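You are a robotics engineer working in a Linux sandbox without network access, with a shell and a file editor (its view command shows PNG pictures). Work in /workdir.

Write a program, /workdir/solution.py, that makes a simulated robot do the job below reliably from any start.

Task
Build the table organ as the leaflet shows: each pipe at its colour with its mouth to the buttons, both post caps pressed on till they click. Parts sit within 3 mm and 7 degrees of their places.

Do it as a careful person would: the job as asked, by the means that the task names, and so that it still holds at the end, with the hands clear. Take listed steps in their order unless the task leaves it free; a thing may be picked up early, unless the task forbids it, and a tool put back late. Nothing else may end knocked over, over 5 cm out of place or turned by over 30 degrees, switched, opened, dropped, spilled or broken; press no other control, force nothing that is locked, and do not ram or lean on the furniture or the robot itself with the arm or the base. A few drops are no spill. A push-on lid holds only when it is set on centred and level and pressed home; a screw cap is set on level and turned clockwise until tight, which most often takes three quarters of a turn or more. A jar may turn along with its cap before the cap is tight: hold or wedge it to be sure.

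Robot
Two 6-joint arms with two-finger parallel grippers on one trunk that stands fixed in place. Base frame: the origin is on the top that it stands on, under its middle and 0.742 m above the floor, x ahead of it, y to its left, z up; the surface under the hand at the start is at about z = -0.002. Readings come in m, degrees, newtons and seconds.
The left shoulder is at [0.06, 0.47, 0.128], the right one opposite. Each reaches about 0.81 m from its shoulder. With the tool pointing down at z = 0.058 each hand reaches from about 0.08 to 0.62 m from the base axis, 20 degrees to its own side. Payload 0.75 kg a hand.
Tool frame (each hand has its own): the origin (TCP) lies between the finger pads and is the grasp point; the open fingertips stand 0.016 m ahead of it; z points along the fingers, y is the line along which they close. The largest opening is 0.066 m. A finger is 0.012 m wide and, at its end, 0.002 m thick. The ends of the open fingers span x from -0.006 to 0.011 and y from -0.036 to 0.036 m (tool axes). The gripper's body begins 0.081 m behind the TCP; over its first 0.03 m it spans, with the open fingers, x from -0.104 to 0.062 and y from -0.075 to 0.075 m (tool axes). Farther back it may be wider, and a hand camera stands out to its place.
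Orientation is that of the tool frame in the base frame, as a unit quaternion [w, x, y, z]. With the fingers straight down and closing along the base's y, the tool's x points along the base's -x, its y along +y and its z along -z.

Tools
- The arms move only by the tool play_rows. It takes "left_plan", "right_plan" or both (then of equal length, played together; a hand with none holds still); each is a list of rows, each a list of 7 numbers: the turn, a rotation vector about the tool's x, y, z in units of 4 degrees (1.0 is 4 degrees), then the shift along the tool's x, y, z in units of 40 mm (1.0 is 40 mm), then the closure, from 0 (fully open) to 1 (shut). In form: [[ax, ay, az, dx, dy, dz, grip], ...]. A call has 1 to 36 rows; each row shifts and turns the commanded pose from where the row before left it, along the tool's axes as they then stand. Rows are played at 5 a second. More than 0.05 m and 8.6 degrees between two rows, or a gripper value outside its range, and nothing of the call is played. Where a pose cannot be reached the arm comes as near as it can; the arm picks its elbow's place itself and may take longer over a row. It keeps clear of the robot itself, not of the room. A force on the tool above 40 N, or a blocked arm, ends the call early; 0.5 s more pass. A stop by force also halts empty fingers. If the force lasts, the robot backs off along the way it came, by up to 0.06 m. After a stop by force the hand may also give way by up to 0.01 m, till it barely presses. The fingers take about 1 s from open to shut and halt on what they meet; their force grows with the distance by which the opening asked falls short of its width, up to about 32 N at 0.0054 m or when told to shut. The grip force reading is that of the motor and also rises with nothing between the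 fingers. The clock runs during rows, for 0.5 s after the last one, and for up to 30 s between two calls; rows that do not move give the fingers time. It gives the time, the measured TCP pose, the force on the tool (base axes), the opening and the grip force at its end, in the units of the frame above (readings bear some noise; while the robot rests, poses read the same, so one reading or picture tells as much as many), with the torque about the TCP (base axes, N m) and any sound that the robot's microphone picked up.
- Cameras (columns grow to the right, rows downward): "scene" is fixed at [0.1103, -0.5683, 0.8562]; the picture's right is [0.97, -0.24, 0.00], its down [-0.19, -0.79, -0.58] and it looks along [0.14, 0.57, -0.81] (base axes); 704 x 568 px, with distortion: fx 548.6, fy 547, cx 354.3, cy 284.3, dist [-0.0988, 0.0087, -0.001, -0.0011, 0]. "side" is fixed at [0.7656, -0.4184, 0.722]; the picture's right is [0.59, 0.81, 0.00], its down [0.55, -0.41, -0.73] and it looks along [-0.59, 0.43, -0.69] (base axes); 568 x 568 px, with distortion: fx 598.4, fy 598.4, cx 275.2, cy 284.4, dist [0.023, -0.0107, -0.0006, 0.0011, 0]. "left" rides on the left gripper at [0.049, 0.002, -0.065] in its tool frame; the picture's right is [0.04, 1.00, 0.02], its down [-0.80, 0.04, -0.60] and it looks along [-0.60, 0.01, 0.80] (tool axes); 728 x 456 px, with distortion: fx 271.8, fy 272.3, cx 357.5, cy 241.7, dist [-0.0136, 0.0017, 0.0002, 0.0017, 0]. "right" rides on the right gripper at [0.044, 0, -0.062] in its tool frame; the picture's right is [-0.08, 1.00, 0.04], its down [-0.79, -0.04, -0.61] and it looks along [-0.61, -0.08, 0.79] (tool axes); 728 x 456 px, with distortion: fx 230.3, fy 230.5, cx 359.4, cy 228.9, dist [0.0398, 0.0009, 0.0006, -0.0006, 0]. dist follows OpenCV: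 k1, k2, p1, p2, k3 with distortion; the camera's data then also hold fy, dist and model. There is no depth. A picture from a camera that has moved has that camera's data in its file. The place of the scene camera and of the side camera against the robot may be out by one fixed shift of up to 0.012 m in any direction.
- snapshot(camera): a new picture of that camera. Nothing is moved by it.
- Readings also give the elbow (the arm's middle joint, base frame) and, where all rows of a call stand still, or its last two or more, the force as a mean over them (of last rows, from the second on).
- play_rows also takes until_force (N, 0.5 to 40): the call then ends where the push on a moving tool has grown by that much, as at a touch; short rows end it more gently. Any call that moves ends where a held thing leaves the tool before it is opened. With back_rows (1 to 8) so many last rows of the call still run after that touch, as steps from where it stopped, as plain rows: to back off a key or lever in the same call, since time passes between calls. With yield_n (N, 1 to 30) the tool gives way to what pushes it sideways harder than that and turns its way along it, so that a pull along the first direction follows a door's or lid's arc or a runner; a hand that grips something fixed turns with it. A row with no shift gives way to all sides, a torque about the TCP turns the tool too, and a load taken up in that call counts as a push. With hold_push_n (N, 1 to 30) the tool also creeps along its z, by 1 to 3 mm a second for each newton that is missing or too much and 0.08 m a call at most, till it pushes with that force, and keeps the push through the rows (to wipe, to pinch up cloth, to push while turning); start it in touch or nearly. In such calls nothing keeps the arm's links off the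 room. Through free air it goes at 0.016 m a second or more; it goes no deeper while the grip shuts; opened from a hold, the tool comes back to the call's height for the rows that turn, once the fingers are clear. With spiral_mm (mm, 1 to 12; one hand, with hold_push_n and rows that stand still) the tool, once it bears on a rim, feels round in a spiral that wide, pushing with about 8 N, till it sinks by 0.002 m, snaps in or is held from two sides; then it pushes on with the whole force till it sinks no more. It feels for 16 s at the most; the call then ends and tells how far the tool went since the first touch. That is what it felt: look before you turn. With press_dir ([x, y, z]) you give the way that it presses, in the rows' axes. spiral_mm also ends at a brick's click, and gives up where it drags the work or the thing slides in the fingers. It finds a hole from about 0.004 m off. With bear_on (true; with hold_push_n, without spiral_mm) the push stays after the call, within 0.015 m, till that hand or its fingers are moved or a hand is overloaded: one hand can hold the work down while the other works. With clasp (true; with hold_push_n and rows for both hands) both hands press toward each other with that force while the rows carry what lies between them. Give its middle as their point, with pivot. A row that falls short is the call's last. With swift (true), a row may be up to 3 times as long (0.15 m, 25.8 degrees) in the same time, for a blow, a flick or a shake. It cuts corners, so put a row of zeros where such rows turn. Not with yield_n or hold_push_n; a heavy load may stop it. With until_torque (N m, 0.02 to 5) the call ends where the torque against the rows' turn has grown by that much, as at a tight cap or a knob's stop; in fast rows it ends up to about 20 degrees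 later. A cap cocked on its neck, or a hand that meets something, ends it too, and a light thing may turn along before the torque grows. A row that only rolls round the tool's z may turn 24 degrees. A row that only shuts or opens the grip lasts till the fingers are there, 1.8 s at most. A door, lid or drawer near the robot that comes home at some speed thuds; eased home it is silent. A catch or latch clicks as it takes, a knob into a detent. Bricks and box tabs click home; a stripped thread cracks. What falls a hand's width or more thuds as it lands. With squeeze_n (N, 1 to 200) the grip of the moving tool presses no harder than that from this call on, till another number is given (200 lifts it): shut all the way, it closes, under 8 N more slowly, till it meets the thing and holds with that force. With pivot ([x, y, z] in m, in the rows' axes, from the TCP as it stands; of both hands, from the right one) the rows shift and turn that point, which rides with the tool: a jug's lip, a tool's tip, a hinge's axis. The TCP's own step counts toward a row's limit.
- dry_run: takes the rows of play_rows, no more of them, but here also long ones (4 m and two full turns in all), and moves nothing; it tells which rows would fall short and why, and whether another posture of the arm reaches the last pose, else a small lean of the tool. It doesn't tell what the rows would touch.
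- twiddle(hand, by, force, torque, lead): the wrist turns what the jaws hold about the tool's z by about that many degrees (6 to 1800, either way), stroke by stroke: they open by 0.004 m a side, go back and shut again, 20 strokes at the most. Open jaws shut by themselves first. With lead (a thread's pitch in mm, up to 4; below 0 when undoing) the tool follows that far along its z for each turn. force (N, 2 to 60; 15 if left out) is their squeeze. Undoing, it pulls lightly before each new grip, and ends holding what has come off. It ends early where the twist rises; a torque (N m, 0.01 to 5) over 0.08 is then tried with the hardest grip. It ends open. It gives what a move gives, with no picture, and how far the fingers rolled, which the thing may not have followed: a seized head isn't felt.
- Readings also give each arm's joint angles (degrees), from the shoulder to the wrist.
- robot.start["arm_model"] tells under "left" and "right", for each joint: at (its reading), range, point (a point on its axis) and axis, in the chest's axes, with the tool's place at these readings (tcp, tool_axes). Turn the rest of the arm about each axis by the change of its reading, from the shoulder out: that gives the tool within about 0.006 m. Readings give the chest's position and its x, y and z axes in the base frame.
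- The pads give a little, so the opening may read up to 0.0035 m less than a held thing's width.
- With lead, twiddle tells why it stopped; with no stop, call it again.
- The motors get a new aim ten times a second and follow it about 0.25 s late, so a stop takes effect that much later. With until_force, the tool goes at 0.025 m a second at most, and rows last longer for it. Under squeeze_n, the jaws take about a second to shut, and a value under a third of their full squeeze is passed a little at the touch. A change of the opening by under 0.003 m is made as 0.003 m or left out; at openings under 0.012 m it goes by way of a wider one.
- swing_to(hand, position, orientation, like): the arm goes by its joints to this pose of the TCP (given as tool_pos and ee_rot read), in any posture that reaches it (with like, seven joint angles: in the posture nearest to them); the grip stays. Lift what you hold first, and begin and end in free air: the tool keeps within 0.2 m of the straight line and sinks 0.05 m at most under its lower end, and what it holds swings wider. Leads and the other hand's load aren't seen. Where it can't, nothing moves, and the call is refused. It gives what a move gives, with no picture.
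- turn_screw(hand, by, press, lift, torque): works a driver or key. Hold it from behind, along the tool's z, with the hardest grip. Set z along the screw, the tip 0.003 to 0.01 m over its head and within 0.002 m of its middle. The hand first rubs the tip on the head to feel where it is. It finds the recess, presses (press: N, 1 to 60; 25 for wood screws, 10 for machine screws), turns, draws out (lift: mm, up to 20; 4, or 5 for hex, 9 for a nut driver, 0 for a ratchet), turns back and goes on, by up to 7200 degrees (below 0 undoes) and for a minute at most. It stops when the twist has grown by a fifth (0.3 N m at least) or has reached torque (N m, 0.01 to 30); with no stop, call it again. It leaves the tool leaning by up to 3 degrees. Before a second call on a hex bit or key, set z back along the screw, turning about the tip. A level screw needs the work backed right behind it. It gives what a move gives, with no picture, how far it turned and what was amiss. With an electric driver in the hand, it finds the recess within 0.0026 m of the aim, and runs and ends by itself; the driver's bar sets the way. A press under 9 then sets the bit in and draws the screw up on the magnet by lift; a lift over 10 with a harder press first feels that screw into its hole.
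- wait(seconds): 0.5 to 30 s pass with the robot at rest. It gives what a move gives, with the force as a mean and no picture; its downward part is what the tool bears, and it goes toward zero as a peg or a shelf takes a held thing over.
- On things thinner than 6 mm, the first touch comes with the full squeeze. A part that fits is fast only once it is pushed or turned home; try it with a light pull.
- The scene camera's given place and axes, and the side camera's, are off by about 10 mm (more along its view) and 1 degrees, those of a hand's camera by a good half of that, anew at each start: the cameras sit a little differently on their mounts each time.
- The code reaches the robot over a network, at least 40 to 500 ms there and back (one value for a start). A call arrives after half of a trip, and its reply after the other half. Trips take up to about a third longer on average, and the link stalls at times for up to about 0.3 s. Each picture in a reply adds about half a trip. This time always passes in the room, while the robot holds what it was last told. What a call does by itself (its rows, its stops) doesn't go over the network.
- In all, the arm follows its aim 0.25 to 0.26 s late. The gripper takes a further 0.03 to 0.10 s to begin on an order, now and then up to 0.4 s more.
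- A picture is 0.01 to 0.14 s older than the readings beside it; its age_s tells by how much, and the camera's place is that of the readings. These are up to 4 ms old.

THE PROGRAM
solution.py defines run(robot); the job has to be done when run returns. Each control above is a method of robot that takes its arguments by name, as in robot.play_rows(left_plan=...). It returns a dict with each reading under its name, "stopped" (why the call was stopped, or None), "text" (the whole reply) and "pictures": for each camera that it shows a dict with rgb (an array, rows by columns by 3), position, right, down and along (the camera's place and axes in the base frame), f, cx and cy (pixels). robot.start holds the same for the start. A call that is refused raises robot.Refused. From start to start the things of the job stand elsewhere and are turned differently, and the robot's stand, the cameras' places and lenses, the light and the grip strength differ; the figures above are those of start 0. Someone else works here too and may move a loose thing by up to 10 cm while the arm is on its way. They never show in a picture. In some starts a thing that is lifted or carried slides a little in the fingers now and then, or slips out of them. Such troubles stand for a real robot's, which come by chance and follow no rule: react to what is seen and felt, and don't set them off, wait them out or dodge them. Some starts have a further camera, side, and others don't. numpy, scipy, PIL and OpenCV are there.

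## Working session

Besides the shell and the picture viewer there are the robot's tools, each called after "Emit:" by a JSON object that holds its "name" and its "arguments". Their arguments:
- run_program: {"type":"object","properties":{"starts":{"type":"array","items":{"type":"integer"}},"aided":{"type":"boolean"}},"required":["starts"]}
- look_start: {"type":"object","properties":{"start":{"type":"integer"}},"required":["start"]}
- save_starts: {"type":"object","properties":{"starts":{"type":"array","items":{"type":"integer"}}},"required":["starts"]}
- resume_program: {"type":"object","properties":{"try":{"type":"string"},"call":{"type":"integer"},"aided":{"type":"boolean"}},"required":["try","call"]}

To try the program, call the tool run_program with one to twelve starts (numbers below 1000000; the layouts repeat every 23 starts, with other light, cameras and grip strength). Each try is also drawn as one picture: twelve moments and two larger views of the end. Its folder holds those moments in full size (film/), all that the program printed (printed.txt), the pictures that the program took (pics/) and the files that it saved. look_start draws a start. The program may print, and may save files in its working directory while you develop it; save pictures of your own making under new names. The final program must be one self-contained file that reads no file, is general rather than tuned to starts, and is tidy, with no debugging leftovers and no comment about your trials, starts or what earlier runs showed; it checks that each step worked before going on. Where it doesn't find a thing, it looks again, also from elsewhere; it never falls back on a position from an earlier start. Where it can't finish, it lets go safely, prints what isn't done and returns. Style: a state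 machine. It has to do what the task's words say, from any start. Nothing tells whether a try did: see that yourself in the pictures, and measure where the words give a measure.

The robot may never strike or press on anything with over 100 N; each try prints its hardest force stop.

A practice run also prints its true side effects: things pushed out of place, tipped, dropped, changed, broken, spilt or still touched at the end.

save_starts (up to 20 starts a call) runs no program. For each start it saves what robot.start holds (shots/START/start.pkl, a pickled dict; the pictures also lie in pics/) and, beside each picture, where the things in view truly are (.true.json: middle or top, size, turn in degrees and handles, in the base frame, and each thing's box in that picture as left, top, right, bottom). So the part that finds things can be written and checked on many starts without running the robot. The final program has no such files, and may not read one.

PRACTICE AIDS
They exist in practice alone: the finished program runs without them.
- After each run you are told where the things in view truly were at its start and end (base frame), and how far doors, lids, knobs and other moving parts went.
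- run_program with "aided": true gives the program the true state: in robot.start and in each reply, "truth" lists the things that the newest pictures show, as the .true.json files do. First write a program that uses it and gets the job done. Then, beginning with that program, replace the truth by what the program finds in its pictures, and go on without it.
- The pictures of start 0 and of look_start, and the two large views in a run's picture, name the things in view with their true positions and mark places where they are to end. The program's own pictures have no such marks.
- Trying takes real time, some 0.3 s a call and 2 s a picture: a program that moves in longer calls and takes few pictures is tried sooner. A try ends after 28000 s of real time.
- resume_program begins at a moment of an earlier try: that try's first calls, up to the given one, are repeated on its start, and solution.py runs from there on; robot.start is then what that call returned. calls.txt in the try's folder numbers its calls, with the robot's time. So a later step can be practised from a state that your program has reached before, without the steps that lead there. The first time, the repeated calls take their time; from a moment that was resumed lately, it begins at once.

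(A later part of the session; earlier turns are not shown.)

```bash
cd /workdir && cat src/30_kit.py src/40_paths.py
```

```text
# ---------------------------------------------------------------- the kit
# Sizes are nominal and are multiplied by the scale that is measured on the chest. The chest
# frame lies on its top in the middle of the pipe row, with the buttons toward -x.

SLOTS = (3.5 - np.arange(8)) * 29.0
BUTTON_ROW, STRIP_ROW, POST_Y = -70.0, -38.0, 137.0
POST_SHOULDER, PIN_TOP, RACK_THICKNESS, MAT_LEVEL = 55.0, 74.7, 9.0, -44.0
RACK_TOP = POST_SHOULDER + RACK_THICKNESS
POCKETS = [(34, side * y) for side in (-1, 1) for y in (210, 265, 320, 375)]
FOOT, MOUTH, BAND, TOE_DEPTH, STEM_DEPTH = 24.5, 44.2, 12.0, 12.0, 18.0
STRIP = skin(box((STRIP_ROW - 11, STRIP_ROW + 11), (-122, 122), (0, 1)), 25)
CHEST_HOLES = np.array([(x, y, 0) for x in (0, BUTTON_ROW) for y in SLOTS])
PIPES = {"red": (189.0, (190, 45, 45)), "orange": (170.0, (225, 120, 50)), "yellow": (156.0, (230, 195, 60)),
         "green": (147.5, (75, 150, 75)), "teal": (134.0, (55, 160, 160)), "blue": (123.0, (60, 95, 185)),
         "purple": (112.0, (125, 75, 165)), "white": (106.5, (230, 230, 225))}


def lathe(profile, sides=32):
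    """The rings of corners of a turned piece, from its (radius, height) pairs."""
    angles = np.arange(sides) * 2 * np.pi / sides
    return np.array([[(r * np.cos(a), r * np.sin(a), z) for a in angles] for r, z in profile])


def block(half_x, half_y, bottom, top):
    rings = lathe([(0, bottom), (2 ** 0.5, bottom), (2 ** 0.5, top), (0, top)], 4)
    return rings @ spin_z(np.pi / 4) * (half_x, half_y, 1)


def edge(a, b, facing, other_facing):
    """Samples (point, direction, normals of the two faces) of a straight edge."""
    count = int(max(norm(b - a) ** 0.7, 1))
    return [(a + (b - a) * (n + 1) / (count + 1), unit(b - a), facing, other_facing) for n in range(count)]


def edges_of(rings):
    ahead, samples = np.roll(rings, -1, 1), []
    facings = unit(np.cross(ahead[1:] - rings[:-1], rings[1:] - ahead[:-1]))
    for m, n in np.ndindex(facings.shape[:2]):
        for end, other in ((rings[m + 1, n], facings[m, n - 1]), (ahead[m, n], facings[max(m - 1, 0), n])):
            if facings[m, n] @ other < 0.9999:
                samples += edge(rings[m, n], end, facings[m, n], other)
    return samples


def mark(corners, facing):
    """Samples of a line drawn on a face."""
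    corners = np.array(corners, float)
    return [sample for a, b in zip(corners, corners[1:]) for sample in edge(a, b, facing, facing)]


def square_mark(middle, half_u, half_v, facing):
    signs = ((-1, -1), (1, -1), (1, 1), (-1, 1), (-1, -1))
    return mark([np.array(middle) + a * half_u + b * half_v for a, b in signs], facing)


def round_mark(middle, radius, facing=Z):
    ring = lathe([(radius * 1.02, 0)], 16)[0] + middle
    return mark([*ring, ring[0]], facing)


class Shape:
    """How a thing looks (pieces, of which the first is convex, and marks) and which room it takes."""

    def __init__(self, scale, pieces, marks, solids, width):
        samples = np.array(marks + [sample for piece in pieces for sample in edges_of(piece)])
        self.points, self.ways, self.facings = scale * samples[:, 0], samples[:, 1], samples[:, 2:]
        bend = self.facings.prod(1).sum(1)
        self.sharp = (bend < 0.3) | (bend > 0.99999)
        self.faces = np.unique(ConvexHull(np.vstack(pieces[0])).equations.round(5), axis=0) * (1, 1, 1, scale)
        self.corners = scale * np.vstack([np.vstack(piece) for piece in pieces])
        self.solids = scale * np.array(solids)
        self.skin = np.vstack([skin(solid, 12) for solid in self.solids])
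        self.width = scale * width
        self.length = self.solids[..., 2].max()
        self.middle = Z * self.length / 2

    def edges(self, frame, eye):
        """Points on the edges that show from the eye, and the edges' directions there."""
        eye = carry(inverse(frame), eye)
        fronts = (np.einsum("nfx,nx->nf", self.facings, unit(eye - self.points)) > 0.12 * self.sharp[:, None]).sum(1)
        shown = np.flatnonzero((fronts == 1) | (fronts == 2) & self.sharp)
        start, end = (self.faces[:, :3] @ points.T + self.faces[:, 3:] + 0.3
                      for points in (eye[None], self.points[shown]))
        shown = shown[~pierced(start, end)]
        return carry(frame, self.points[shown]), self.ways[shown] @ frame[:3, :3].T


def chest_shape(scale):
    body, marks = block(85.5, 152.3, MAT_LEVEL, 0) - 8.4 * X, []
    for y in SLOTS:
        marks += round_mark((0, y, 0), 4.5) + round_mark((BUTTON_ROW, y, 0), 3.25)
    for y in (*(SLOTS - 12.85), *(SLOTS + 12.85), -120, 120):
        marks += mark([(STRIP_ROW - 7, y, 0), (STRIP_ROW + 7, y, 0)], Z)
    post = lathe([(8.7, 0), (8.7, 4), (5.9, 11), (7.15, 48), (8.1, POST_SHOULDER), (3.8, POST_SHOULDER),
                  (3.8, PIN_TOP - 1), (2.8, PIN_TOP), (0, PIN_TOP)])
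    return Shape(scale, [body, post + POST_Y * Y, post - POST_Y * Y], marks, kit_fixtures()[2:3], 171)


def rack_shape(scale):
    plate, marks = block(22, 150, 0, RACK_THICKNESS), []
    for y in SLOTS:
        marks += square_mark((0, y, RACK_THICKNESS), 10.4 * X, 10.4 * Y, Z)
    for y in (-POST_Y, POST_Y):
        marks += round_mark((0, y, RACK_THICKNESS), 4.25)
    return Shape(scale, [plate], marks, [box((-22, 22), (-150, 150), (0, RACK_THICKNESS))], 44)


def pipe_shape(scale, length):
    marks = square_mark(length * Z, 6.8 * X, 6.8 * Y, Z)
    marks += square_mark((-10, 0, MOUTH), 6.7 * Y, 2.3 * Z, -X)
    marks += square_mark((-10, 0, MOUTH - 6.2), 8 * Y, 2.85 * Z, -X)
    for facing in (X, Y, -X, -Y):
        middle, along = 10 * facing + (length - BAND) * Z, 10 * np.cross(Z, facing)
        marks += mark([middle - along, middle + along], facing)
    foot = lathe([(0, 0), (2.5, 0), (3.85, 1.5), (3.85, 12.2), (6.3, FOOT)])
    solids = [column(10, (FOOT, length)), column(4.5, (0, FOOT))]
    return Shape(scale, [block(10, 10, FOOT, length), foot], marks, solids, 20)


def cap_shape(scale):
    dome = lathe([(0, 0), (8.6, 0), (8.6, 14.5), (7.0, 19), (4.0, 22.3), (0, 22.3)])
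    return Shape(scale, [dome], round_mark((0, 0, 0), 4, -Z), [column(8, (0, 22.3))], 17.2)


def button_shape(scale):
    head = lathe([(0, 24), (9, 24), (9, 36), (7.5, 37.7), (0, 38)])
    stem = lathe([(0, 0), (2, 0), (2.9, 1), (2.9, 24)])
    return Shape(scale, [head, stem], [], [column(8.5, (24, 38)), column(2.9, (0, 24))], 18)


class Part:
    """A part of the kit. Its place is given in its carrier's tool frame, or else in the base frame.

    Its badge is the middle of the piece that has its colour.
    """

    def __init__(self, kind, colour, shape, badge):
        self.kind, self.colour, self.shape, self.badge = kind, colour, shape, badge * Z
        self.name, self.round = f"{colour} {kind}", kind in ("cap", "button")
        self.place = self.carrier = self.seat = None
        self.votes, self.clues = np.zeros(4), {}

    @property
    def pose(self):
        return self.carrier.tool @ self.place if self.carrier else self.place

    @pose.setter
    def pose(self, frame):
        self.place = inverse(self.carrier.tool) @ frame if self.carrier else frame

    @property
    def middle(self):
        return carry(self.pose, self.shape.middle)

    @property
    def opening(self):
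        """How far the fingers open to take it or to let it go."""
        return min(self.shape.width + 20, WIDEST)

    def pass_to(self, carrier):
        frame = self.pose
        if self.carrier:
            self.carrier.load = None
        if carrier:
            carrier.load = self
        self.carrier = carrier
        self.pose = frame
        self.clues = {"grasp": (self.place, np.diag(GRIP_PLAY ** -2))}

    def take_clue(self, source, frame, covariance):
        """Sets a carried part's place to the best of what each source has last told of it."""
        seen = inverse(self.carrier.tool) @ frame
        self.clues[source] = (aligned(self.place, seen) if self.round else seen), np.linalg.inv(covariance)
        pull = sum(firmness @ twist_of(pose(-PAD) @ place @ inverse(self.place) @ pose(PAD))
                   for place, firmness in self.clues.values())
        self.place = pose(PAD) @ twist(self.covariance @ pull) @ pose(-PAD) @ self.place

    @property
    def covariance(self):
        return np.linalg.inv(sum(firmness for _, firmness in self.clues.values()))

    def doubt(self, point):
        """The level way along which a point of the carried part is least known, as long as its spread."""
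        lever = carry(self.place, point) - PAD
        motion = self.carrier.tool[:2, :3] @ np.c_[np.eye(3), np.cross(np.eye(3), lever).T]
        variances, ways = np.linalg.eigh(motion @ self.covariance @ motion.T)
        return np.r_[np.sqrt(variances[1]) * ways[:, 1], 0]

    def heed_votes(self):
        """Turns the frame so that the face most likely to bear the mouth is toward -x; tells if it had to."""
        face = self.votes.argmax()
        spin = turn(face * np.pi / 2 * Z)
        self.place, self.votes = self.place @ spin, np.roll(self.votes, -face)
        self.clues = {source: (place @ spin, firmness) for source, (place, firmness) in self.clues.items()}
        return face > 0

    def turns(self):
        """The turns about its axis under which it stays the same."""
        count = {"pipe": 1, "rack": 2}.get(self.kind, 12)
        return [turn(2 * np.pi * n / count * Z) for n in range(count)]


class Seat:
    """Where a part belongs. It begins to engage at the entry height and is free at the clear height."""

    def __init__(self, scene, kind, name, place, entry, lead=0.0):
        self.kind, self.name, self.part, self.failures, self.clicked = kind, name, None, 0, kind != "cap"
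        self.frame = scene.chest @ pose(scene.scale * np.array(place))
        self.entry, self.lead = scene.scale * entry, scene.scale * lead * Z
        self.clear = self.entry + self.lead[2] + 24


def kit_seats(scene, colours):
    """The seats in the leaflet's order."""
    seats = [Seat(scene, "rack", "rack", (0, 0, POST_SHOULDER), PIN_TOP - POST_SHOULDER)]
    seats += [Seat(scene, "cap", f"{side} cap", (0, y, RACK_TOP), PIN_TOP - RACK_TOP)
              for side, y in (("left", POST_Y), ("right", -POST_Y))]
    seats += [Seat(scene, "pipe", f"{colours[n]} pipe", (0, SLOTS[n], -TOE_DEPTH), RACK_TOP + TOE_DEPTH - FOOT, FOOT)
              for n in (3, 2, 1, 0, 4, 5, 6, 7)]
    return seats + [Seat(scene, "button", f"button {n + 1}", (BUTTON_ROW, SLOTS[n], -STEM_DEPTH), STEM_DEPTH)
                    for n in (3, 2, 1, 0, 4, 5, 6, 7)]


def kit_parts(scale):
    cap, button = cap_shape(scale), button_shape(scale)
    parts = [Part("rack", "dark", rack_shape(scale), 0)]
    parts += [Part("pipe", colour, pipe_shape(scale, length), scale * (length - 5))
              for colour, (length, _) in PIPES.items()]
    parts += [Part("cap", "brass", cap, scale * 10) for _ in range(2)]
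    return parts + [Part("button", "white", button, scale * 31) for _ in SLOTS]


def kit_fixtures():
    """What stands fixed about the chest, in its frame; table, mat and chest come first."""
    floor = MAT_LEVEL
    solids = [box((-900, 900), (-1200, 1200), (-400, floor - 8)), box((-216, 103), (-419, 419), (-90, floor)),
              box((-94, 77), (-152.4, 152.4), (-90, 0))]
    solids += [box((14, 54), (side * 188, side * 400), (-90, floor + 40)) for side in (-1, 1)]
    solids += [box((-92, -60), (side * 188, side * 400), (-90, floor + 14)) for side in (-1, 1)]
    solids += [box((34, 82), (-110, 110), (0, 36)), taper(-60, (112, 400), (-320, 320), 400, (280, 400), (-320, 320))]
    for side in (-1, 1):
        solids += [column(4.5, (0, POST_SHOULDER)) + side * POST_Y * Y, column(3, (0, PIN_TOP)) + side * POST_Y * Y,
                   box((-198, -134), (side * 54, side * 62), (-90, floor + 8))]
    return np.array(solids)


def robot_fixtures():
    solids = [column(55, (-20, 110)), column(25, (0, 1200))]
    for side in (-1, 1):
        solids += [box((-150, 165), (side * 365, side * 575), (-20, 12)), column(75, (0, 175)) + (60, side * 470, 0)]
    return solids


class Scene:
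    """All that is known of the work place."""

    def __init__(self, arms):
        self.arms, self.parts = arms, []
        self.chest, self.scale, self.surveyed = None, 1.0, False

    def at(self, *place):
        return carry(self.chest, self.scale * np.array(place))

    def other(self, arm):
        return self.arms[arm is self.arms[0]]

    def fixtures(self):
        if self.chest is None:
            return [column(2000, (-100, 130)), *robot_fixtures()]
        return [*carry(self.chest, self.scale * kit_fixtures()), *robot_fixtures()]

    def solids(self, without=()):
        solids = self.fixtures()
        for part in self.parts:
            if part.place is not None and part not in without:
                solids += list(carry(part.pose, part.shape.solids))
        return solids

    def keep_out(self):
        """Room in which things may stand that have not been seen."""
        if self.chest is None:
            return []
        zones = [box((-260, 600), (side * 570, side * 900), (-90, 130)) for side in (-1, 1)]
        if not self.surveyed:
            zones += [box((10, 60), (side * 165, side * 400), (-90, 148)) for side in (-1, 1)]
        return list(carry(self.chest, self.scale * np.array(zones)))

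    def obstacles(self, arm):
        """What an arm has to keep clear of."""
        return Obstacles(self.solids([arm.load]) + self.keep_out() + self.other(arm).solids())

    def badges_like(self, part):
        gold = {"yellow", "brass"}
        return [carry(other.pose, other.badge) for other in self.parts if other is not part and other.place is not None
                and (other.colour == part.colour or {other.colour, part.colour} == gold)]

    def ground(self, point):
        """The height of the fixed surface under a point."""
        flat = carry(inverse(self.chest), point)[:2] / self.scale
        tops = [solid[:, 2].max() for solid in kit_fixtures()[:3]
                if np.all(solid[:, :2].min(0) < flat) and np.all(flat < solid[:, :2].max(0))]
        return self.at(0, 0, max(tops, default=MAT_LEVEL))[2]
# ---------------------------------------------------------------- paths and viewpoints

LEVERS = np.array([450, 450, 350, 150, 200, 110])


def span(a, b):
    """About how far the arm's parts go between two postures."""
    return norm((a - b) * LEVERS)


def find_route(arm, goal, obstacles, cargo, margin, rng):
    """Corners of a joint path that keeps the margin, save where its ends themselves do not."""
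    start, opening = arm.joints, arm.opening
    ends = [(q, arm.gap(q, opening, obstacles, cargo) - 1.5) for q in (start, goal)]

    def free(q):
        needed = min(margin, *(gap + 0.12 * span(q, end) for end, gap in ends))
        return arm.gap(q, opening, obstacles, cargo) >= needed

    def clear(a, b):
        count = int(span(a, b) / 14) + 2
        order = sorted(range(1, count), key=lambda n: -(n & -n))
        return all(free(a + (b - a) * n / count) for n in order)

    def shortened(corners):
        for n in range(len(corners) - 1, 1, -1):
            if clear(corners[0], corners[n]):
                return corners[:1] + shortened(corners[n:])
        return corners[:1] + shortened(corners[1:]) if corners else []

    if clear(start, goal):
        return [start, goal]
    trees = [[start]], [[goal]]
    for attempt in range(500):
        side = attempt % 2
        if attempt < 60:
            way = unit(Z + attempt / 60 * rng.normal(size=3)) * rng.uniform(40, 170)
            q = arm.solve(pose(way) @ arm.forward(ends[side][0]))
        else:
            q = start + (goal - start) * rng.uniform(-0.1, 1.1, 6)
            q += rng.normal((0, -15, 0, 0, 0, 0), 10 + attempt / 25) * DEG
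        if q is None:
            continue
        q = np.clip(q, JOINT_LOW, JOINT_HIGH)
        if not free(q):
            continue
        branches = [next((branch for branch in sorted(tree, key=lambda b: span(b[-1], q))[:3]
                          if clear(branch[-1], q)), None) for tree in trees]
        if all(branches):
            return shortened(branches[0] + [q] + branches[1][::-1])
        for tree, branch in zip(trees, branches):
            if branch:
                tree.append(branch + [q])
    return None


def viewpoints(arm, target, direction, distance, squint=19 * DEG):
    """Postures in which the hand's camera sees a target, past the fingers, from a direction."""
    toward = spin_z(np.arctan2(direction[1], direction[0])) @ spin_y(np.pi + np.arccos(direction[2]))
    for roll in np.arange(0, 360, 30) * DEG:
        axes = toward @ spin_z(roll) @ spin_y(squint)
        q = arm.reach(pose(target + distance * direction - axes @ arm.mount[:3, 3], axes), 2 * DEG)
        if q is not None:
            yield q


def hand_down(place, azimuth=0.0, pitch=0.0):
    """A tool pose whose fingers point down, and by the pitch toward the azimuth."""
    return pose(place, spin_z(azimuth) @ spin_y(np.pi - pitch))
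```

```bash
cd /workdir && cat src/50_view.py src/55_calibration.py src/60_fit.py
```

```text
# ---------------------------------------------------------------- pictures

class View:
    """A picture of a hand's camera, with the robot's posture at that moment."""

    def __init__(self, arm, picture, scene):
        self.arm, self.scene, self.rgb = arm, scene, np.ascontiguousarray(picture["rgb"], np.uint8)
        self.focal = np.array([picture["f"], picture.get("fy", picture["f"])])
        self.centre = np.array([picture["cx"], picture["cy"]]) - 0.5
        self.distortion = np.array(picture.get("dist", np.zeros(5)), float)
        self.read_joints, self.read_pose = arm.read_joints, camera_pose(picture)
        self.relocate()
        solids = [solid for each in scene.arms for solid in each.solids()]
        self.robot = [solid for solid in solids if Obstacles([solid]).gaps(self.eye[None])[0] > 9]
        self.limbs = Obstacles(self.robot)

    def relocate(self):
        self.pose = self.arm.correction(self.read_joints) @ self.read_pose @ self.arm.mount_fix
        self.eye = self.pose[:3, 3]

    def depth(self, points):
        return (points - self.eye) @ self.pose[:3, 2]

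    def flatten(self, points):
        local = (points - self.eye) @ self.pose[:3, :3]
        return local[..., :2] / np.maximum(local[..., 2:], 2.0)

    def project(self, points):
        flat = self.flatten(points)
        x, y = flat[..., 0], flat[..., 1]
        k1, k2, p1, p2, k3 = self.distortion
        r = np.minimum(x * x + y * y, 4.5)
        gain = 1 + r * (k1 + r * (k2 + r * k3)) + np.clip(2 * (p1 * y + p2 * x), -0.1, 0.1)
        return np.stack([x * gain + p2 * r, y * gain + p1 * r], -1) * self.focal + self.centre

    def rays(self, pixels):
        seen = ((np.array(pixels, float) - self.centre) / self.focal).reshape(-1, 1, 2)
        flat = cv2.undistortPointsIter(seen, np.eye(3), self.distortion, None, None, (3, 30, 1e-8))[:, 0]
        return unit(np.c_[flat, np.ones(len(flat))] @ self.pose[:3, :3].T)

    def on_level(self, pixels, height):
        rays = self.rays(pixels)
        return self.eye + rays * (height - self.eye[2]) / np.minimum(rays[:, 2:], -1e-3)

    def frames(self, pixels, border=3):
        return np.all((pixels > border) & (pixels < np.array(self.rgb.shape[1::-1]) - 1 - border), -1)

    def sample(self, image, pixels):
        """The image's values at these pixels; it may be finer than the picture."""
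        zoom = image.shape[0] / self.rgb.shape[0]
        grid = ((np.clip(pixels, -9, 9999) + 0.5) * zoom - 0.5).astype(np.float32).reshape(len(pixels), -1, 2)
        values = cv2.remap(image, grid, None, cv2.INTER_LINEAR)
        return values.reshape(pixels.shape[:-1] + image.shape[2:]).astype(np.float32)

    @cached_property
    def unmasked(self):
        """One where the picture does not show the robot."""
        mask = np.ones(self.rgb.shape[:2], np.uint8)
        for solid in self.robot:
            points = skin(solid, 5 if norm(solid - self.eye).min() < 100 else 60)
            points = points[self.depth(points) > 4]
            if len(points) > 2:
                cv2.fillConvexPoly(mask, cv2.convexHull(self.project(points).astype(np.int32)), 0)
        return cv2.erode(mask, np.ones((7, 7), np.uint8))

    @cached_property
    def slopes(self):
        """The colours, and their change to the right and downward."""
        image = blurred(self.rgb, 0.7) + 18
        return image, cv2.Sobel(image, -1, 1, 0, scale=1 / 8), cv2.Sobel(image, -1, 0, 1, scale=1 / 8)

    @cached_property
    def grain(self):
        """How strong an edge has to be to stand out."""
        image, right, _ = self.slopes
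        return 0.02 + 2 * np.median(norm(right / image)[self.unmasked > 0])

    @cached_property
    def edge_distances(self):
        """For each of twelve directions, the distance to the next such edge in quarter pixels."""
        image, right, down = self.slopes
        slope = np.sqrt(np.square((right + 1j * down) / blurred(image, 2)).sum(-1)) * (100 / self.grain)
        edges = cv2.Canny(slope.real.astype(np.int16), slope.imag.astype(np.int16), 80, 150, L2gradient=True)
        angles = 2 * np.angle(slope)
        bare = [(edges == 0) | (np.cos(angles - n * np.pi / 6) < 0.75) for n in range(12)]
        return np.array([np.minimum(4 * cv2.distanceTransform(mask.astype(np.uint8), cv2.DIST_L2, 3), 255)
                         for mask in bare], np.uint8)

    def edge_offsets(self, pixels, normals, reach):
        """How far along its normal the edge lies from each pixel; nan where there is none."""
        steps = np.arange(-reach - 1, reach + 1.1, 0.5)
        lines = pixels[:, None] + steps[:, None] * normals[:, None]
        image, right, down = (self.sample(layer, lines) for layer in self.slopes)
        strengths = norm((right * normals[:, None, :1] + down * normals[:, None, 1:]) / image.mean(1, keepdims=True))
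        middle, before, after = strengths[:, 2:-2], strengths[:, :-4], strengths[:, 4:]
        peaks = (middle >= np.maximum(strengths[:, 1:-3], strengths[:, 3:-1])) & (middle > 0.7 * self.grain)
        best = np.arange(len(pixels)), (peaks * np.sqrt(middle) / (1 + (1.5 * steps[2:-2] / reach) ** 2)).argmax(1)
        fine = np.clip((after - before) / np.maximum(4 * middle - 2 * before - 2 * after, 1e-6), -0.5, 0.5)
        return np.where(peaks, steps[2:-2] + fine, np.nan)[best]

    @cached_property
    def unlikeness(self):
        """For each colour of the camera's palette, how far the pixels at half size are from it."""
        tints = tint(cv2.resize(blurred(self.rgb, 0.8), None, fx=0.5, fy=0.5))
        return {name: np.minimum(*(norm(tints - tint(light * np.median(samples, 0))) for light in (0.95, 0.55)))
                for name, samples in self.arm.palette.items()}

    def mask(self, colour):
        """One where the picture at half size has this colour, leaving out the robot and the chest's strip."""
        unlikeness = self.unlikeness.get("yellow" if colour == "brass" else colour, np.inf)
        mask = np.float32(unlikeness <= np.min(list(self.unlikeness.values()), 0))
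        strip = carry(self.scene.chest, self.scene.scale * STRIP)
        if (self.depth(strip) > 15).any():
            outline = cv2.convexHull((self.project(strip[self.depth(strip) > 15]) / 2).astype(np.int32))
            cv2.fillConvexPoly(mask, outline, 0)
        return mask * cv2.resize(self.unmasked, mask.shape[::-1])

    def shows(self, points, screens):
        """Which points are in the picture and hidden by neither the screens nor the robot."""
        return (self.frames(self.project(points), 5) & (self.depth(points) > 15)
                & ~screens.hide(self.eye, points, -0.6) & ~self.limbs.hide(self.eye, points, 1.0))

    def plan(self, frame, xs, ys):
        """The picture laid onto the plane of a frame, and where it is valid."""
        grid = np.stack([*np.meshgrid(xs, ys, indexing="ij"), np.zeros((len(xs), len(ys)))], -1)
        pixels = self.project(carry(frame, grid))
        return self.sample(self.rgb, pixels), self.sample(self.unmasked, pixels) * self.frames(pixels)


def blurred(image, sigma):
    return cv2.GaussianBlur(np.asarray(image, np.float32), (0, 0), sigma)


def tint(colours):
    """Colours in terms that hang little on the strength of the light."""
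    return np.log(np.float32(colours) + 12) @ np.float32([(0, 1.25, 0), (0.2, -1.25, -1), (0, 0, 1)])


def relief(colours, valid, sigma):
    """The fine detail of a plan, free of the light's colour and strength."""
    logs, valid = np.log(colours + 12), valid[..., None]
    level = blurred(logs * valid, sigma) / (blurred(valid, sigma)[..., None] + 1e-4)
    return (logs - level) * valid


def best_match(detail, pattern):
    """Where the middle of a pattern fits a plan's detail best, and how well."""
    products = cv2.matchTemplate(detail, pattern, cv2.TM_CCORR)
    energy = cv2.matchTemplate(detail * detail, (pattern != 0).astype(np.float32), cv2.TM_CCORR)
    own = np.square(pattern).sum()
    scores = products / np.sqrt(own * np.maximum(energy, 0.25 * own))
    corner = np.unravel_index(scores.argmax(), scores.shape)
    return scores[corner], np.array(corner) + (np.array(pattern.shape[:2]) - 1) / 2


def dark_spots(channel, size=25):
    """The middles of the small, compact, dark spots of a picture."""
    grey = blurred(channel, 0.6)
    around = cv2.morphologyEx(grey, cv2.MORPH_CLOSE, cv2.getStructuringElement(cv2.MORPH_ELLIPSE, (size, size)))
    ratio = grey / (around + 1)
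    count, labels, stats, _ = cv2.connectedComponentsWithStats(((ratio < 0.72) & (around > 35)).astype(np.uint8))
    spots = []
    for n in range(1, count):
        left, top, width, height, area = stats[n]
        if 6 < area < size * size and area > 0.45 * width * height and max(width, height) < 3 * min(width, height):
            window = np.s_[top:top + height, left:left + width]
            weights = np.clip(0.72 - ratio[window], 0, 0.15) * (labels[window] == n)
            spots.append((np.mgrid[window] * weights).sum((1, 2))[::-1] / weights.sum())
    return np.array(spots).reshape(-1, 2)
# ---------------------------------------------------------------- calibration on the chest

class Calibration:
    """Finds the chest, and from its holes the arms' joint offsets and the cameras' mounts."""

    XS, YS = np.arange(-88, 12.1, 2.0), np.arange(-126, 126.1, 2.0)

    def __init__(self, scene):
        self.scene, self.sightings, self.order = scene, [], None
        x, y = np.meshgrid(self.XS, self.YS, indexing="ij")
        beside = np.abs(y[..., None] - SLOTS).min(-1)
        drawing = np.full(x.shape + (3,), (150, 85, 45), np.float32)
        drawing[(np.abs(x - STRIP_ROW) < 9.5) & (np.abs(y) < 120)] = 200
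        drawing[(np.hypot(x, beside) < 4.5) | (np.hypot(x - BUTTON_ROW, beside) < 3.3)] = (45, 25, 15)
        drawing[(np.abs(x - STRIP_ROW) < 7) & (beside < 12)] = (135, 125, 115)
        self.pattern = relief(blurred(drawing, 0.6), np.ones(x.shape, np.float32), 6)

    def count(self, arm):
        return sum(view.arm is arm for view, _, _ in self.sightings)

    def search(self, view):
        """The chest's frame and scale as they appear in this view, and how well they fit."""
        scene = self.scene
        if scene.chest is None:
            guess, reach, yaws, scales = pose((380, 0, 45)), 230, np.arange(-30, 31, 2.5), np.arange(0.84, 1.1, 0.03)
        elif self.count(view.arm) < 6:
            guess, reach, yaws = scene.chest, 70, np.arange(-10, 11, 2)
            scales = scene.scale * np.arange(0.88, 1.13, 0.03)
        else:
            guess, reach, yaws, scales = scene.chest, 12, (-1.5, 0, 1.5), [scene.scale]
        xs, ys = (np.arange(axis[0] - reach, axis[-1] + reach + 1, 2.0) for axis in (self.XS, self.YS))
        found = []
        for yaw, scale in itertools.product(yaws, scales):
            frame = guess @ turn(yaw * DEG * Z)
            score, cell = best_match(relief(*view.plan(frame, scale * xs, scale * ys), 6), self.pattern)
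            shift = 2 * cell + (xs[0] - self.XS.mean(), ys[0])
            found.append((score, frame @ pose([*(scale * shift), 0]), scale))
        return max(found, key=lambda entry: entry[0])

    def add(self, view):
        """Takes the holes seen in a view into the calibration; tells whether there were enough."""
        score, frame, scale = self.search(view)
        spots = dark_spots(view.rgb[..., 0])
        if score < 0.3 or len(spots) < 6:
            return False
        spots = spots[view.frames(spots, 12) & (view.sample(view.unmasked, spots) > 0.5)]
        if len(spots) < 6:
            return False
        places = carry(inverse(frame), view.on_level(spots, frame[2, 3])) / scale
        distances = norm(CHEST_HOLES[:, None] - places)
        holes = np.flatnonzero(distances.min(1) < 7)
        nearest = distances.argmin(1)[holes]
        while len(holes) >= 6:
            terms = np.c_[CHEST_HOLES[holes, :2], np.ones(len(holes))]
            misses = norm(terms @ np.linalg.lstsq(terms, places[nearest], rcond=None)[0] - places[nearest])
            if misses.max() < 2:
                break
            holes, nearest = np.delete(holes, misses.argmax()), np.delete(nearest, misses.argmax())
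        needed = 13 if self.scene.chest is None else 9 if self.count(view.arm) < 6 else 6
        if len(holes) < needed or self.scene.chest is None and np.ptp(holes % 8) < 7:
            return False
        if self.scene.chest is None:
            self.scene.chest, self.scene.scale = frame, scale
        self.sightings.append((view, holes, spots[nearest]))
        self.adjust()
        if self.order is None:
            self.read_strip(view)
        self.sample_colours(view)
        return True

    def read_strip(self, view):
        """Reads which colour the chest's strip gives to which slot."""
        scene = self.scene
        colours, valid = view.plan(scene.chest, scene.scale * self.XS, scene.scale * self.YS)
        self.pattern = relief(colours, valid, 6)
        rows = colours[np.abs(self.XS - STRIP_ROW) < 5]
        seen = tint([np.median(rows[:, np.abs(np.abs(self.YS - y) - 8.5) < 2], (0, 1)) for y in SLOTS])
        named = tint([colour for _, colour in PIPES.values()])
        self.order = [list(PIPES)[n] for n in linear_sum_assignment(norm(seen[:, None] - named) ** 2)[1]]

    def sample_colours(self, view):
        """Notes how the kit's colours come out in this camera."""
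        spots = [(name, STRIP_ROW, y + side * 9, 0) for name, y in zip(self.order, SLOTS) for side in (-1, 1)]
        for side in (-1, 1):
            spots += [("chest", -17, side * 60, 0), ("mat", -115, side * 170, MAT_LEVEL),
                      ("mat", -20, side * 190, MAT_LEVEL), ("wood", -76, side * 232, MAT_LEVEL + 14)]
        points = np.array([self.scene.at(*spot[1:]) for spot in spots])
        colours = view.sample(view.rgb, view.project(points))
        for n in np.flatnonzero(view.shows(points, Obstacles(self.scene.fixtures()))):
            view.arm.palette.setdefault(spots[n][0], []).append(colours[n])

    def misses(self):
        holes = carry(self.scene.chest, self.scene.scale * CHEST_HOLES)
        return [view.project(holes[seen]) - pixels for view, seen, pixels in self.sightings]

    def adjust(self):
        """Fits chest, joint offsets and camera mounts to all sightings at once."""
        scene = self.scene
        spreads = np.r_[200, 200, 12, 0.5, 0.04,
                        np.tile([0.05, 0.03, 0.03, 0.06, 0.03, 0.05] + [4.0] * 3 + [0.007] * 3, 2)]
        usual = np.r_[380, 0, 45, 0, 0.96, np.zeros(24)]

        def residuals(scaled):
            values = usual + scaled * spreads
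            scene.chest, scene.scale = pose(values[:3], spin_z(values[3])), values[4]
            for arm, own in zip(scene.arms, values[5:].reshape(2, 2, 6)):
                arm.offsets, arm.mount_error = own
            for view, _, _ in self.sightings:
                view.relocate()
            misses = np.vstack(self.misses()).ravel() / 0.35
            return np.r_[misses / (1 + misses ** 2 / 4) ** 0.25, scaled]

        now = np.r_[scene.chest[:3, 3], turn_of(scene.chest)[2], scene.scale,
                    np.ravel([(arm.offsets, arm.mount_error) for arm in scene.arms])]
        residuals(least_squares(residuals, (now - usual) / spreads, max_nfev=30, ftol=1e-4).x)
# ---------------------------------------------------------------- fitting shapes to pictures

class Fit:
    """Fits a shape to the edges in a view. The guess may be off by a twist in the pivot frame."""

    def __init__(self, shape, guess, pivot, spreads, view, screens):
        self.shape, self.guess, self.pivot, self.spreads = shape, guess, pivot, spreads
        self.view, self.screens = view, screens
        self.change, self.support, self.count, self.covariance = np.zeros(6), 0.0, 0, np.diag(spreads ** 2)

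    @property
    def motion(self):
        return self.pivot @ twist(self.change * self.spreads) @ inverse(self.pivot)

    @property
    def pose(self):
        return self.motion @ self.guess

    def outline(self):
        """The pixels of the shape's edges, their normals, their motion as the pose changes, and their variances."""
        view, axes = self.view, self.pivot[:3, :3].T[:, None]
        points, ways = self.shape.edges(self.pose, view.eye)
        shown = view.shows(points, self.screens)
        points, pixels = points[shown], view.project(points[shown])
        along = unit(view.project(points + 0.01 * ways[shown]) - pixels)
        motions = np.concatenate([axes + 0 * points, np.cross(axes, points - carry(self.motion, self.pivot[:3, 3]))])
        shifts = view.project(points + 1e-3 * motions * self.spreads[:, None, None]) - pixels
        return pixels, along[:, ::-1] * (1, -1), 1e3 * shifts, 0.4 + (0.35 * view.focal[0] / view.depth(points)) ** 2

    def search(self, rng, trials=500):
        """Finds the pose roughly, by ever narrower random trials."""
        scatter, distances = np.eye(6), self.view.edge_distances
        for _ in range(5):
            pixels, normals, shifts, _ = self.outline()
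            if len(pixels) < 6:
                break
            steps = np.vstack([np.zeros(6), rng.normal(size=(trials, 6)) @ np.linalg.cholesky(scatter).T])
            some = rng.permutation(len(pixels))[:150]
            moves = np.tensordot(steps, shifts[:, some], 1)
            cells = (pixels[some] + 0.5 + moves).astype(int)
            directions = np.round(np.arctan2(normals[some, 1], normals[some, 0]) * 12 / np.pi).astype(int) % 12
            index = np.ravel_multi_index((directions, cells[..., 1], cells[..., 0]), distances.shape, "clip")
            merits = 1 / (1 + (np.arange(256) / (4 + 1.2 * np.abs((moves[:50] * normals[some]).sum(-1)).mean())) ** 2)
            scores = merits[distances.ravel()[index]].mean(1) - 0.004 * np.square(self.change + steps).sum(1)
            best = steps[np.argsort(-scores)[:20]]
            self.change = self.change + best[0]
            scatter = 0.1 * scatter + 0.45 * (best - best[0]).T @ (best - best[0]) / len(best)
        return self

    def refine(self):
        """Settles the pose on the nearest edges; support is the share of the outline that they bear out."""
        for reach in (3, 2, 1.5, 1.5):
            pixels, normals, shifts, variances = self.outline()
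            self.support, self.count = 0.0, len(pixels)
            if self.count < 6:
                break
            offsets, step = self.view.edge_offsets(pixels, normals, reach), np.zeros(6)
            seen = np.isfinite(offsets)
            terms, offsets = (shifts * normals).sum(-1).T[seen], offsets[seen]
            for width in np.geomspace(0.8 * reach, 0.4 * reach, 4):
                weights = (1 + ((offsets - terms @ step) / width) ** 2) ** -1.5 / variances[seen]
                firmness = terms.T * weights @ terms + np.eye(6)
                step = np.linalg.solve(firmness, terms.T * weights @ offsets - self.change)
            self.change = self.change + step
            self.support = np.exp(-np.square(offsets - terms @ step)).sum() / (self.count + 6)
            self.covariance = np.linalg.inv(firmness) * np.outer(self.spreads, self.spreads)
        return self


def sight(shape, guess, pivot, spreads, view, screens, rng):
    """The best of several fits, of which one starts right from the guess."""
    fits = [Fit(shape, guess, pivot, spreads, view, screens) for _ in range(4)]
    for fit in fits[1:]:
        fit.search(rng)
    return max((fit.refine() for fit in fits), key=lambda fit: fit.support - 0.006 * fit.change @ fit.change)
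```

```bash
cd /workdir && cat src/65_find.py src/70_crew.py src/75_plan.py
```

```text
# ---------------------------------------------------------------- finding loose parts

BLOB_SIZES = 1.4 * 1.5 ** np.arange(7)
FIELD = np.array([(-400, -560, -60), (125, 560, 200)])


def badge_places(scene, part, views, screens):
    """Places where the views agree on a patch of the part's colour and size, the likeliest first."""
    layers, points = [], [np.zeros((1, 3))]
    for view in views:
        mask = view.mask(part.colour)
        for badge in scene.badges_like(part):
            if view.depth(badge) > 30:
                radius = int(7 * view.focal[0] / view.depth(badge))
                cv2.circle(mask, (view.project(badge) / 2).astype(int).tolist(), radius, 0, -1)
        layers.append(np.array([blurred(mask, size) - blurred(mask, 2.2 * size) for size in BLOB_SIZES]))
        best = layers[-1].max(0)
        peaks = np.argwhere((best == cv2.dilate(best, np.ones((9, 9)))) & (best > 0.15))
        if len(peaks):
            rays = view.rays(2 * peaks[np.argsort(-best[tuple(peaks.T)])[:25], ::-1] + 0.5)
            points.append(np.vstack(view.eye + np.geomspace(50, 520, 110)[:, None, None] * rays))
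    points = np.vstack(points)
    local = carry(inverse(scene.chest), points)
    points = points[np.all((local > FIELD[0]) & (local < FIELD[1]), 1)]
    points = points[screens.gaps(points) > 4]
    sums, counts = np.zeros(len(points)), np.ones(len(points))
    for view, layer in zip(views, layers):
        shown = view.shows(points, screens) & (norm(points - view.eye) < 520)
        columns, rows = (view.project(points[shown]) / 2 + 0.25).astype(int).T
        sizes = 2.6 * view.focal[0] / view.depth(points[shown])
        sums[shown] += layer[np.abs(np.log(sizes[:, None] / BLOB_SIZES)).argmin(1), rows, columns]
        counts[shown] += 1
    scores = sums / counts
    while len(scores) and scores.max() > 0.12:
        point = points[scores.argmax()]
        yield point
        scores[norm(points - point) < 20] = 0


def resting_poses(scene, part, badge, upright):
    """The ways in which a part can stand, or else lie, with its badge at this place."""
    azimuths = np.arange(0, 360, 12 if part.kind == "pipe" else 30) * DEG + turn_of(scene.chest)[2]
    height, leans = badge[2] - scene.ground(badge), []
    if -14 < height - part.badge[2] < 18:
        leans += [(azimuth, 0.0) for azimuth in (azimuths[:8] if part.kind == "pipe" else [0.0])]
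    if not upright and part.kind != "pipe" and height < 30:
        leans += [(0.0, np.pi)] + [(azimuth, np.pi / 2) for azimuth in azimuths]
    if not upright and part.kind == "pipe" and height < 90:
        for azimuth in azimuths:
            rise = badge[2] - 8 - scene.ground(badge - 0.7 * part.badge[2] * heading(azimuth))
            leans.append((azimuth, np.pi / 2))
            if abs(rise) > 12:
                leans.append((azimuth, np.arccos(min(rise / part.badge[2], 1))))
    return [pose(badge, spin_z(azimuth) @ spin_y(lean)) @ pose(-part.badge) for azimuth, lean in leans]


def rack_poses(scene, part, views):
    """Where the rack's outline fits the views best, lying flat on the mat or on the chest."""
    xs, ys = (np.arange(*FIELD[:, n], 2.5) for n in range(2))
    top, found = part.shape.points[part.shape.points[:, 2] > part.shape.length - 0.1], []
    for level in (MAT_LEVEL + 8, MAT_LEVEL, 0):
        frame = scene.chest @ pose(scene.scale * level * Z)
        plans = [view.plan(frame @ pose(part.shape.length * Z), xs, ys) for view in views]
        edges = sum(valid * np.minimum(norm(np.dstack(np.gradient(np.log(colours + 12), axis=(0, 1)))), 0.25)
                    for colours, valid in plans) / (0.5 + sum(valid for _, valid in plans))
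        edges = blurred(edges, 0.5) - blurred(edges, 3)
        for yaw in np.arange(-90, 90, 2) * DEG:
            cells = np.round((top @ spin_z(yaw).T)[:, :2] / 2.5).astype(int)
            half = np.abs(cells).max(0) + 4
            drawing = np.zeros(2 * half + 1)
            drawing[tuple((cells + half).T)] = 0.2
            score, cell = best_match(edges, blurred(drawing, 0.8) - blurred(drawing, 3))
            found.append((score, frame @ pose((*(FIELD[0, :2] + 2.5 * cell), 0), spin_z(yaw))))
    return [guess for _, guess in sorted(found, key=lambda entry: -entry[0])[:5]]


def nearest_views(views, points, screens, count=3):
    shares = [view.shows(points, screens).mean() / norm(view.eye - points.mean(0)) for view in views]
    return [views[n] for n in np.argsort(shares)[::-1][:count] if shares[n] > 0]


def coloured_share(part, frame, views, screens):
    """How much of the part's badge has the part's colour in these views."""
    if part.kind == "rack":
        return 0.5
    points = carry(frame, part.badge + skin(column(8 if part.kind == "pipe" else 4, (-4, 4)), 4))
    seen = [view.sample(view.mask(part.colour), view.project(points))[view.shows(points, screens)] for view in views]
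    return np.concatenate([[0.0], *seen]).mean()


def convincing(part, frame, support, views, screens):
    if support < 0.38:
        return False
    share = coloured_share(part, frame, views, screens)
    return share > 0.2 and support + 0.2 * share > 0.58


def best_fit(part, guesses, views, screens, rng):
    """The best of the guesses as the first view shows it, and its support in all of them."""
    def fitted(guess, view):
        spreads = leeway(3.5, 7 if part.kind == "cap" else 4)
        return Fit(part.shape, guess, pose(carry(guess, part.badge)), spreads, view, screens).search(rng).refine()

    fits = sorted((fitted(guess, view) for guess in guesses for view in views[:1]), key=lambda fit: -fit.support)
    rated = []
    for fit in fits[:5]:
        each = [fit] + [fitted(fit.pose, view) for view in views[1:]]
        rated.append((fit.pose, np.average([one.support for one in each], weights=[one.count + 1 for one in each])))
    return max(rated, key=lambda entry: entry[1], default=(None, 0.0))


def candidates(scene, part, views, screens, upright):
    """Places where the part may be, each with the poses that it may have there."""
    if part.kind == "rack":
        guesses = rack_poses(scene, part, views)
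        yield carry(guesses[0], part.shape.skin), guesses
        return
    badges = itertools.islice(badge_places(scene, part, views, screens), 15 if upright else 6)
    if part.kind == "pipe":
        tops = [scene.at(x, y, MAT_LEVEL) + part.badge for x, y in POCKETS]
        badges = [top for top in tops if coloured_share(part, pose(top - part.badge), views, screens) > 0.15] + list(badges)
    for badge in badges:
        yield badge[None], resting_poses(scene, part, badge, upright)


def detect(scene, part, views, upright, rng):
    """The pose of a loose part that these views show, or None."""
    screens = Obstacles(scene.solids([part]))
    for points, guesses in candidates(scene, part, views, screens, upright):
        nearest = nearest_views(views, points, screens)
        frame, support = best_fit(part, guesses, nearest, screens, rng)
        if convincing(part, frame, support, nearest, screens):
            body = carry(frame, np.linspace(part.shape.middle, part.badge, 5))
            if screens.gaps(body).mean() > 2 and all(norm(body[-1] - badge) > 17 for badge in scene.badges_like(part)):
                return frame
    return None


def note_mouth(scene, part, frame, view, screens):
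    """Adds what a view shows of the four faces of a pipe to the votes on where its mouth is."""
    for face in range(4):
        side = frame @ turn(face * np.pi / 2 * Z)
        points = carry(side, scene.scale * np.array([(-10, y, MOUTH + z) for z in (0.4, 24) for y in (-3.5, 0, 3.5)]))
        way = view.eye - points[1]
        facing = -side[:3, 0] @ unit(way)
        if facing > 0.25 and view.shows(points, screens).all():
            slot, wood = view.sample(view.rgb, view.project(points)).reshape(2, 9).mean(1)
            weight = facing * (150 / norm(way)) * (3 if part.carrier else 1)
            part.votes[face] += weight * np.clip((0.62 - slot / (wood + 1)) / 0.2, -1, 1)
# ---------------------------------------------------------------- moving and looking

class Crew:
    """Both arms at work in the scene."""

    def __init__(self, robot):
        self.link = Link(robot)
        self.link.call("wait", seconds=1.0)
        self.arms = [Arm(self.link, side) for side in ("left", "right")]
        self.scene = Scene(self.arms)
        self.calibration = Calibration(self.scene)
        self.rng = np.random.default_rng(0)

    def margin(self, arm):
        return 17 if self.calibration.count(arm) >= 6 else 50

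    def go(self, arm, goal):
        """Takes an arm to a posture; an idle other arm makes way."""
        cargo = carry(arm.load.place, arm.load.shape.skin) if arm.load else None
        other = self.scene.other(arm)
        if not other.load and arm.gap(goal, arm.opening, Obstacles(other.solids()), cargo) < 12:
            self.park(other)
        for last_try in (bool(other.load), True):
            route = find_route(arm, goal, self.scene.obstacles(arm), cargo, self.margin(arm), self.rng)
            if route:
                return arm.travel(route)
            if not last_try:
                self.park(other)
        raise Setback(f"no free way for the {arm.side} arm")

    def park(self, arm):
        goal = arm.solve(hand_down((270, arm.sign * 340, 260), -arm.sign * 45 * DEG, 15 * DEG))
        if span(goal, arm.joints) > 40:
            cargo = carry(arm.load.place, arm.load.shape.skin) if arm.load else None
            route = find_route(arm, goal, self.scene.obstacles(arm), cargo, self.margin(arm), self.rng)
            if not route:
                raise Setback(f"no free way back for the {arm.side} arm")
            arm.travel(route)

    def snap(self, arm):
        return View(arm, self.link.picture(arm.side), self.scene)

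    def look(self, arm, points, choices, avoid=(), without=(), enough=0.9):
        """Takes a picture of these points from the best of the choices: (cost, direction, distance)."""
        scene, points, now = self.scene, np.reshape(points, (-1, 3)), arm.joints
        hands = [*avoid, *(scene.other(arm).solids() if scene.other(arm).load else [])]
        screens = Obstacles(scene.solids([arm.load, *without]) + hands)
        obstacles = Obstacles(scene.solids([arm.load]) + scene.keep_out() + hands)
        options = [(cost + span(q, now) / 500, q) for cost, direction, distance in choices
                   for q in viewpoints(arm, points.mean(0), direction, distance)]
        best, least = None, np.inf
        for cost, q in sorted(options, key=lambda option: option[0]):
            if cost >= least:
                break
            if arm.gap(q, WIDEST, obstacles) > 12:
                share = arm.share_seen(q, points, screens)
                cost += 6 * max(0.0, 1 - share / enough)
                if share > 0 and cost < least:
                    best, least = q, cost
        if best is None:
            raise Setback(f"the {arm.side} camera cannot be brought to see it")
        self.go(arm, best)
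        arm.set_fingers(WIDEST)
        return self.snap(arm)

    def find_chest(self, arm):
        """Looks down from several places until the chest is recognised."""
        for x, y, pitch in ((300, 55, 10), (270, 40, 3), (330, 90, 14), (260, -30, 14), (300, 170, 10), (220, 30, 0)):
            place = hand_down((x, arm.sign * y, 255), 0, pitch * DEG)
            goal = arm.reach(about(place[:3, 3], -arm.sign * (12 if y > 0 else 25) * DEG * X) @ place)
            if goal is not None:
                self.go(arm, goal)
                if self.calibration.add(self.snap(arm)):
                    return True
        return False

    def study_chest(self, arm, count, distances):
        """Looks at the chest in postures as different as can be."""
        scene = self.scene
        obstacles, screens = scene.obstacles(arm), Obstacles(scene.solids())
        holes = carry(scene.chest, scene.scale * CHEST_HOLES + Z)
        options = [q for azimuth, elevation, distance, y in
                   itertools.product(range(0, 360, 45), (42, 60, 80), distances, (-40, 40))
                   for q in viewpoints(arm, scene.at(-35, y, 0), heading(azimuth * DEG, elevation * DEG), distance)]
        options, weights = np.array(options), np.array([2.5, 1.5, 1.5, 1, 1, 0.7])
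        known = [view.read_joints for view, _, _ in self.calibration.sightings if view.arm is arm] or [arm.joints]
        novelty, chosen = norm((options[:, None] - known) * weights).min(1), []
        while len(chosen) < count and novelty.max() > 0:
            q = options[novelty.argmax()]
            novelty[novelty.argmax()] = 0
            if arm.gap(q, WIDEST, obstacles) > self.margin(arm) + 5 and arm.share_seen(q, holes, screens) > 0.7:
                chosen.append(q)
                novelty = np.minimum(novelty, norm((options - q) * weights))
        while chosen:
            self.go(arm, chosen.pop(int(np.argmin(span(np.array(chosen), arm.joints)))))
            self.calibration.add(self.snap(arm))
# ---------------------------------------------------------------- planning grasps and hand-overs

class Grasp:
    """A way for an arm to hold a part: the tool's pose in the part's frame, and the way to it."""

    def __init__(self, arm, part, tool, cost=0.0):
        self.arm, self.tool, self.cost = arm, tool, cost
        points, shut = carry(inverse(tool), part.shape.skin), Obstacles(finger_solids(0))
        self.fits = Obstacles(arm.hand_solids(part.opening)).gaps(points).min() > 5
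        self.standoff = next((way for way in (28, 38, 50, 65) if shut.gaps(points + way * Z).min() > 9), 80)

    def way_in(self, frame):
        return [frame @ self.tool @ pose(-share * self.standoff * Z) for share in (1, 0.4, 0)]


def holds(part):
    """The heights and pitches at which a part may be held, each with a cost."""
    length = part.shape.length
    if part.kind == "rack":
        return [(length / 2, pitch, abs(abs(pitch) - 25) / 30) for pitch in range(-30, 41, 10)]
    if part.kind == "pipe":
        heights = np.linspace(36, length - 16, int(length / 30) + 1)
        return [(height, sense * pitch, cost + abs(height / length - 0.55)) for height in heights for sense in (-1, 1)
                for pitch, cost in ((15, 0.2), (30, 0), (45, 0), (65, 0.1), (115, 0.2), (140, 0.2))]
    height = part.badge[2] - 2 * (part.kind == "cap")
    return [(height, pitch, abs(pitch) / 60) for pitch in range(-135, 136, 15)]


def awkwardness(q):
    """A cost that grows toward the joints' limits and the straight wrist."""
    if q is None:
        return np.inf
    return np.exp(-np.minimum(q - JOINT_LOW, JOINT_HIGH - q) / (np.array([8, 8, 10, 8, 12, 6]) * DEG)).sum() * 2


class Planner:
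    """Finds the chain of grasps that brings a part to its seat."""

    def __init__(self, scene, part, seat):
        self.scene, self.part, self.seat = scene, part, seat
        self.obstacles = Obstacles(scene.solids([part]) + scene.keep_out())
        azimuths = {"rack": (90, 270), "pipe": (0, 90, 180, 270)}.get(part.kind, range(0, 360, 30))
        self.families = [[Grasp(arm, part, hand_down(height * Z, azimuth * DEG, pitch * DEG) @ pose(-PAD), cost)
                          for azimuth in azimuths] for arm in scene.arms for height, pitch, cost in holds(part)]
        self.families = [family for family in self.families if family[0].fits]
        self.grasps = [grasp for family in self.families for grasp in family]
        self.meeting = lru_cache(None)(self.meeting)

    def strain(self, arm, tools, least=-1.5):
        """The cost of taking the tool through these poses; infinite where that cannot be done."""
        postures = [arm.reach(tool, 2 * DEG) for tool in tools]
        cost = max(map(awkwardness, postures))
        if cost == np.inf or np.ptp(postures, axis=0).max() > 60 * DEG:
            return np.inf
        room = min(arm.gap(q, self.part.opening, self.obstacles) for q in postures)
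        return cost + 3 / (room - least + 1.5) if room > least else np.inf

    def lift(self):
        """How far the part has to be raised to come free."""
        points = carry(self.part.pose, self.part.shape.skin)
        return next((rise for rise in (35, 60, 80) if self.obstacles.gaps(points + rise * Z).min() > 8), 95)

    def pick_cost(self, grasp, lift):
        tools = grasp.way_in(self.part.pose)
        return self.strain(grasp.arm, [*tools, pose(lift * Z) @ tools[-1]]) + 3 * abs(tools[0][2, 1])

    def setting(self, grasp):
        """The cost of setting the part in its seat with a grasp, and its best pose there."""
        options = []
        for symmetry in self.part.turns():
            frame = self.seat.frame @ symmetry
            tools = grasp.way_in(frame)
            options.append((self.strain(grasp.arm, [*tools, pose(self.seat.clear * Z) @ tools[-1]], -2.5), frame))
        return min(options, key=lambda option: option[0])

    def meeting(self, giver, taker):
        """The cost of a hand-over, and the part's pose in it."""
        opening, still = self.part.opening, np.eye(4)
        room = np.inf
        for holding, moving in ((giver, taker), (taker, giver)):
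            hand = Obstacles(carry(holding.tool, holding.arm.hand_solids(self.part.shape.width)))
            for tool in moving.way_in(still)[::-1]:
                room = min(room, *(moving.arm.hand_gap(tool, each, hand) for each in (opening, self.part.shape.width)))
                if room < 3:
                    return np.inf, None
        across = unit(taker.tool[:3, 2] - giver.tool[:3, 2]) * giver.arm.sign
        axes = spin_z(np.arctan2(across[1], across[0])) @ spin_y(np.arccos(across[2]))[:, [1, 2, 0]]
        middle = inverse(pose((giver.tool + taker.tool)[:3, 3] / 2, axes))
        frames = [pose((x, 0, z), spin_y(spin * DEG)) @ middle
                  for x, z in ((230, 150), (250, 230), (300, 310)) for spin in range(0, 360, 24)]
        costs = [frame[2, 3] / 300 + sum(awkwardness(grasp.arm.reach(frame @ grasp.tool)) for grasp in (giver, taker))
                 for frame in frames]
        for n in np.argsort(costs)[:np.isfinite(costs).sum()]:
            cost = sum(self.strain(grasp.arm, grasp.way_in(frames[n]), 15) for grasp in (giver, taker))
            if cost < np.inf and self.obstacles.gaps(carry(frames[n], self.part.shape.skin)).min() > 25:
                return cost / 2 + 8 / room, frames[n]
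        return np.inf, None

    def chain(self):
        """The grasps in their order, beginning with the present one or with the pick."""
        part, ends = self.part, {}
        for family in self.families:
            for grasp in family:
                alike = part.kind != "pipe" and family[0] in ends
                ends[grasp] = ends[family[0]] if alike else self.setting(grasp)[0]
        if part.carrier:
            held = Grasp(part.carrier, part, inverse(part.place))
            if self.setting(held)[0] < np.inf:
                return [held]
            starts = {held: 0.0}
        else:
            lift = self.lift()
            starts = {grasp: self.pick_cost(grasp, lift) for grasp in self.grasps}
        firsts, lasts = ([grasp for grasp in sorted(costs, key=costs.get) if costs[grasp] < np.inf]
                         for costs in (starts, ends))
        for chains in ([(grasp,) for grasp in firsts if grasp in lasts], itertools.product(firsts, lasts),
                       itertools.product(firsts[:25], self.grasps, lasts[:10])):
            rated = [(starts[chain[0]] + ends[chain[-1]] + sum(grasp.cost for grasp in chain), chain) for chain in chains
                     if all(a.arm is not b.arm for a, b in zip(chain, chain[1:]))]
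            totals = ((cost + sum(self.meeting(*pair)[0] for pair in zip(chain, chain[1:])), chain)
                      for cost, chain in sorted(rated, key=lambda entry: entry[0]))
            possible = list(itertools.islice((entry for entry in totals if entry[0] < np.inf), 25))
            if possible:
                return min(possible, key=lambda entry: entry[0])[1]
        raise Setback(f"no way was found to bring the {part.name} to its seat")
```

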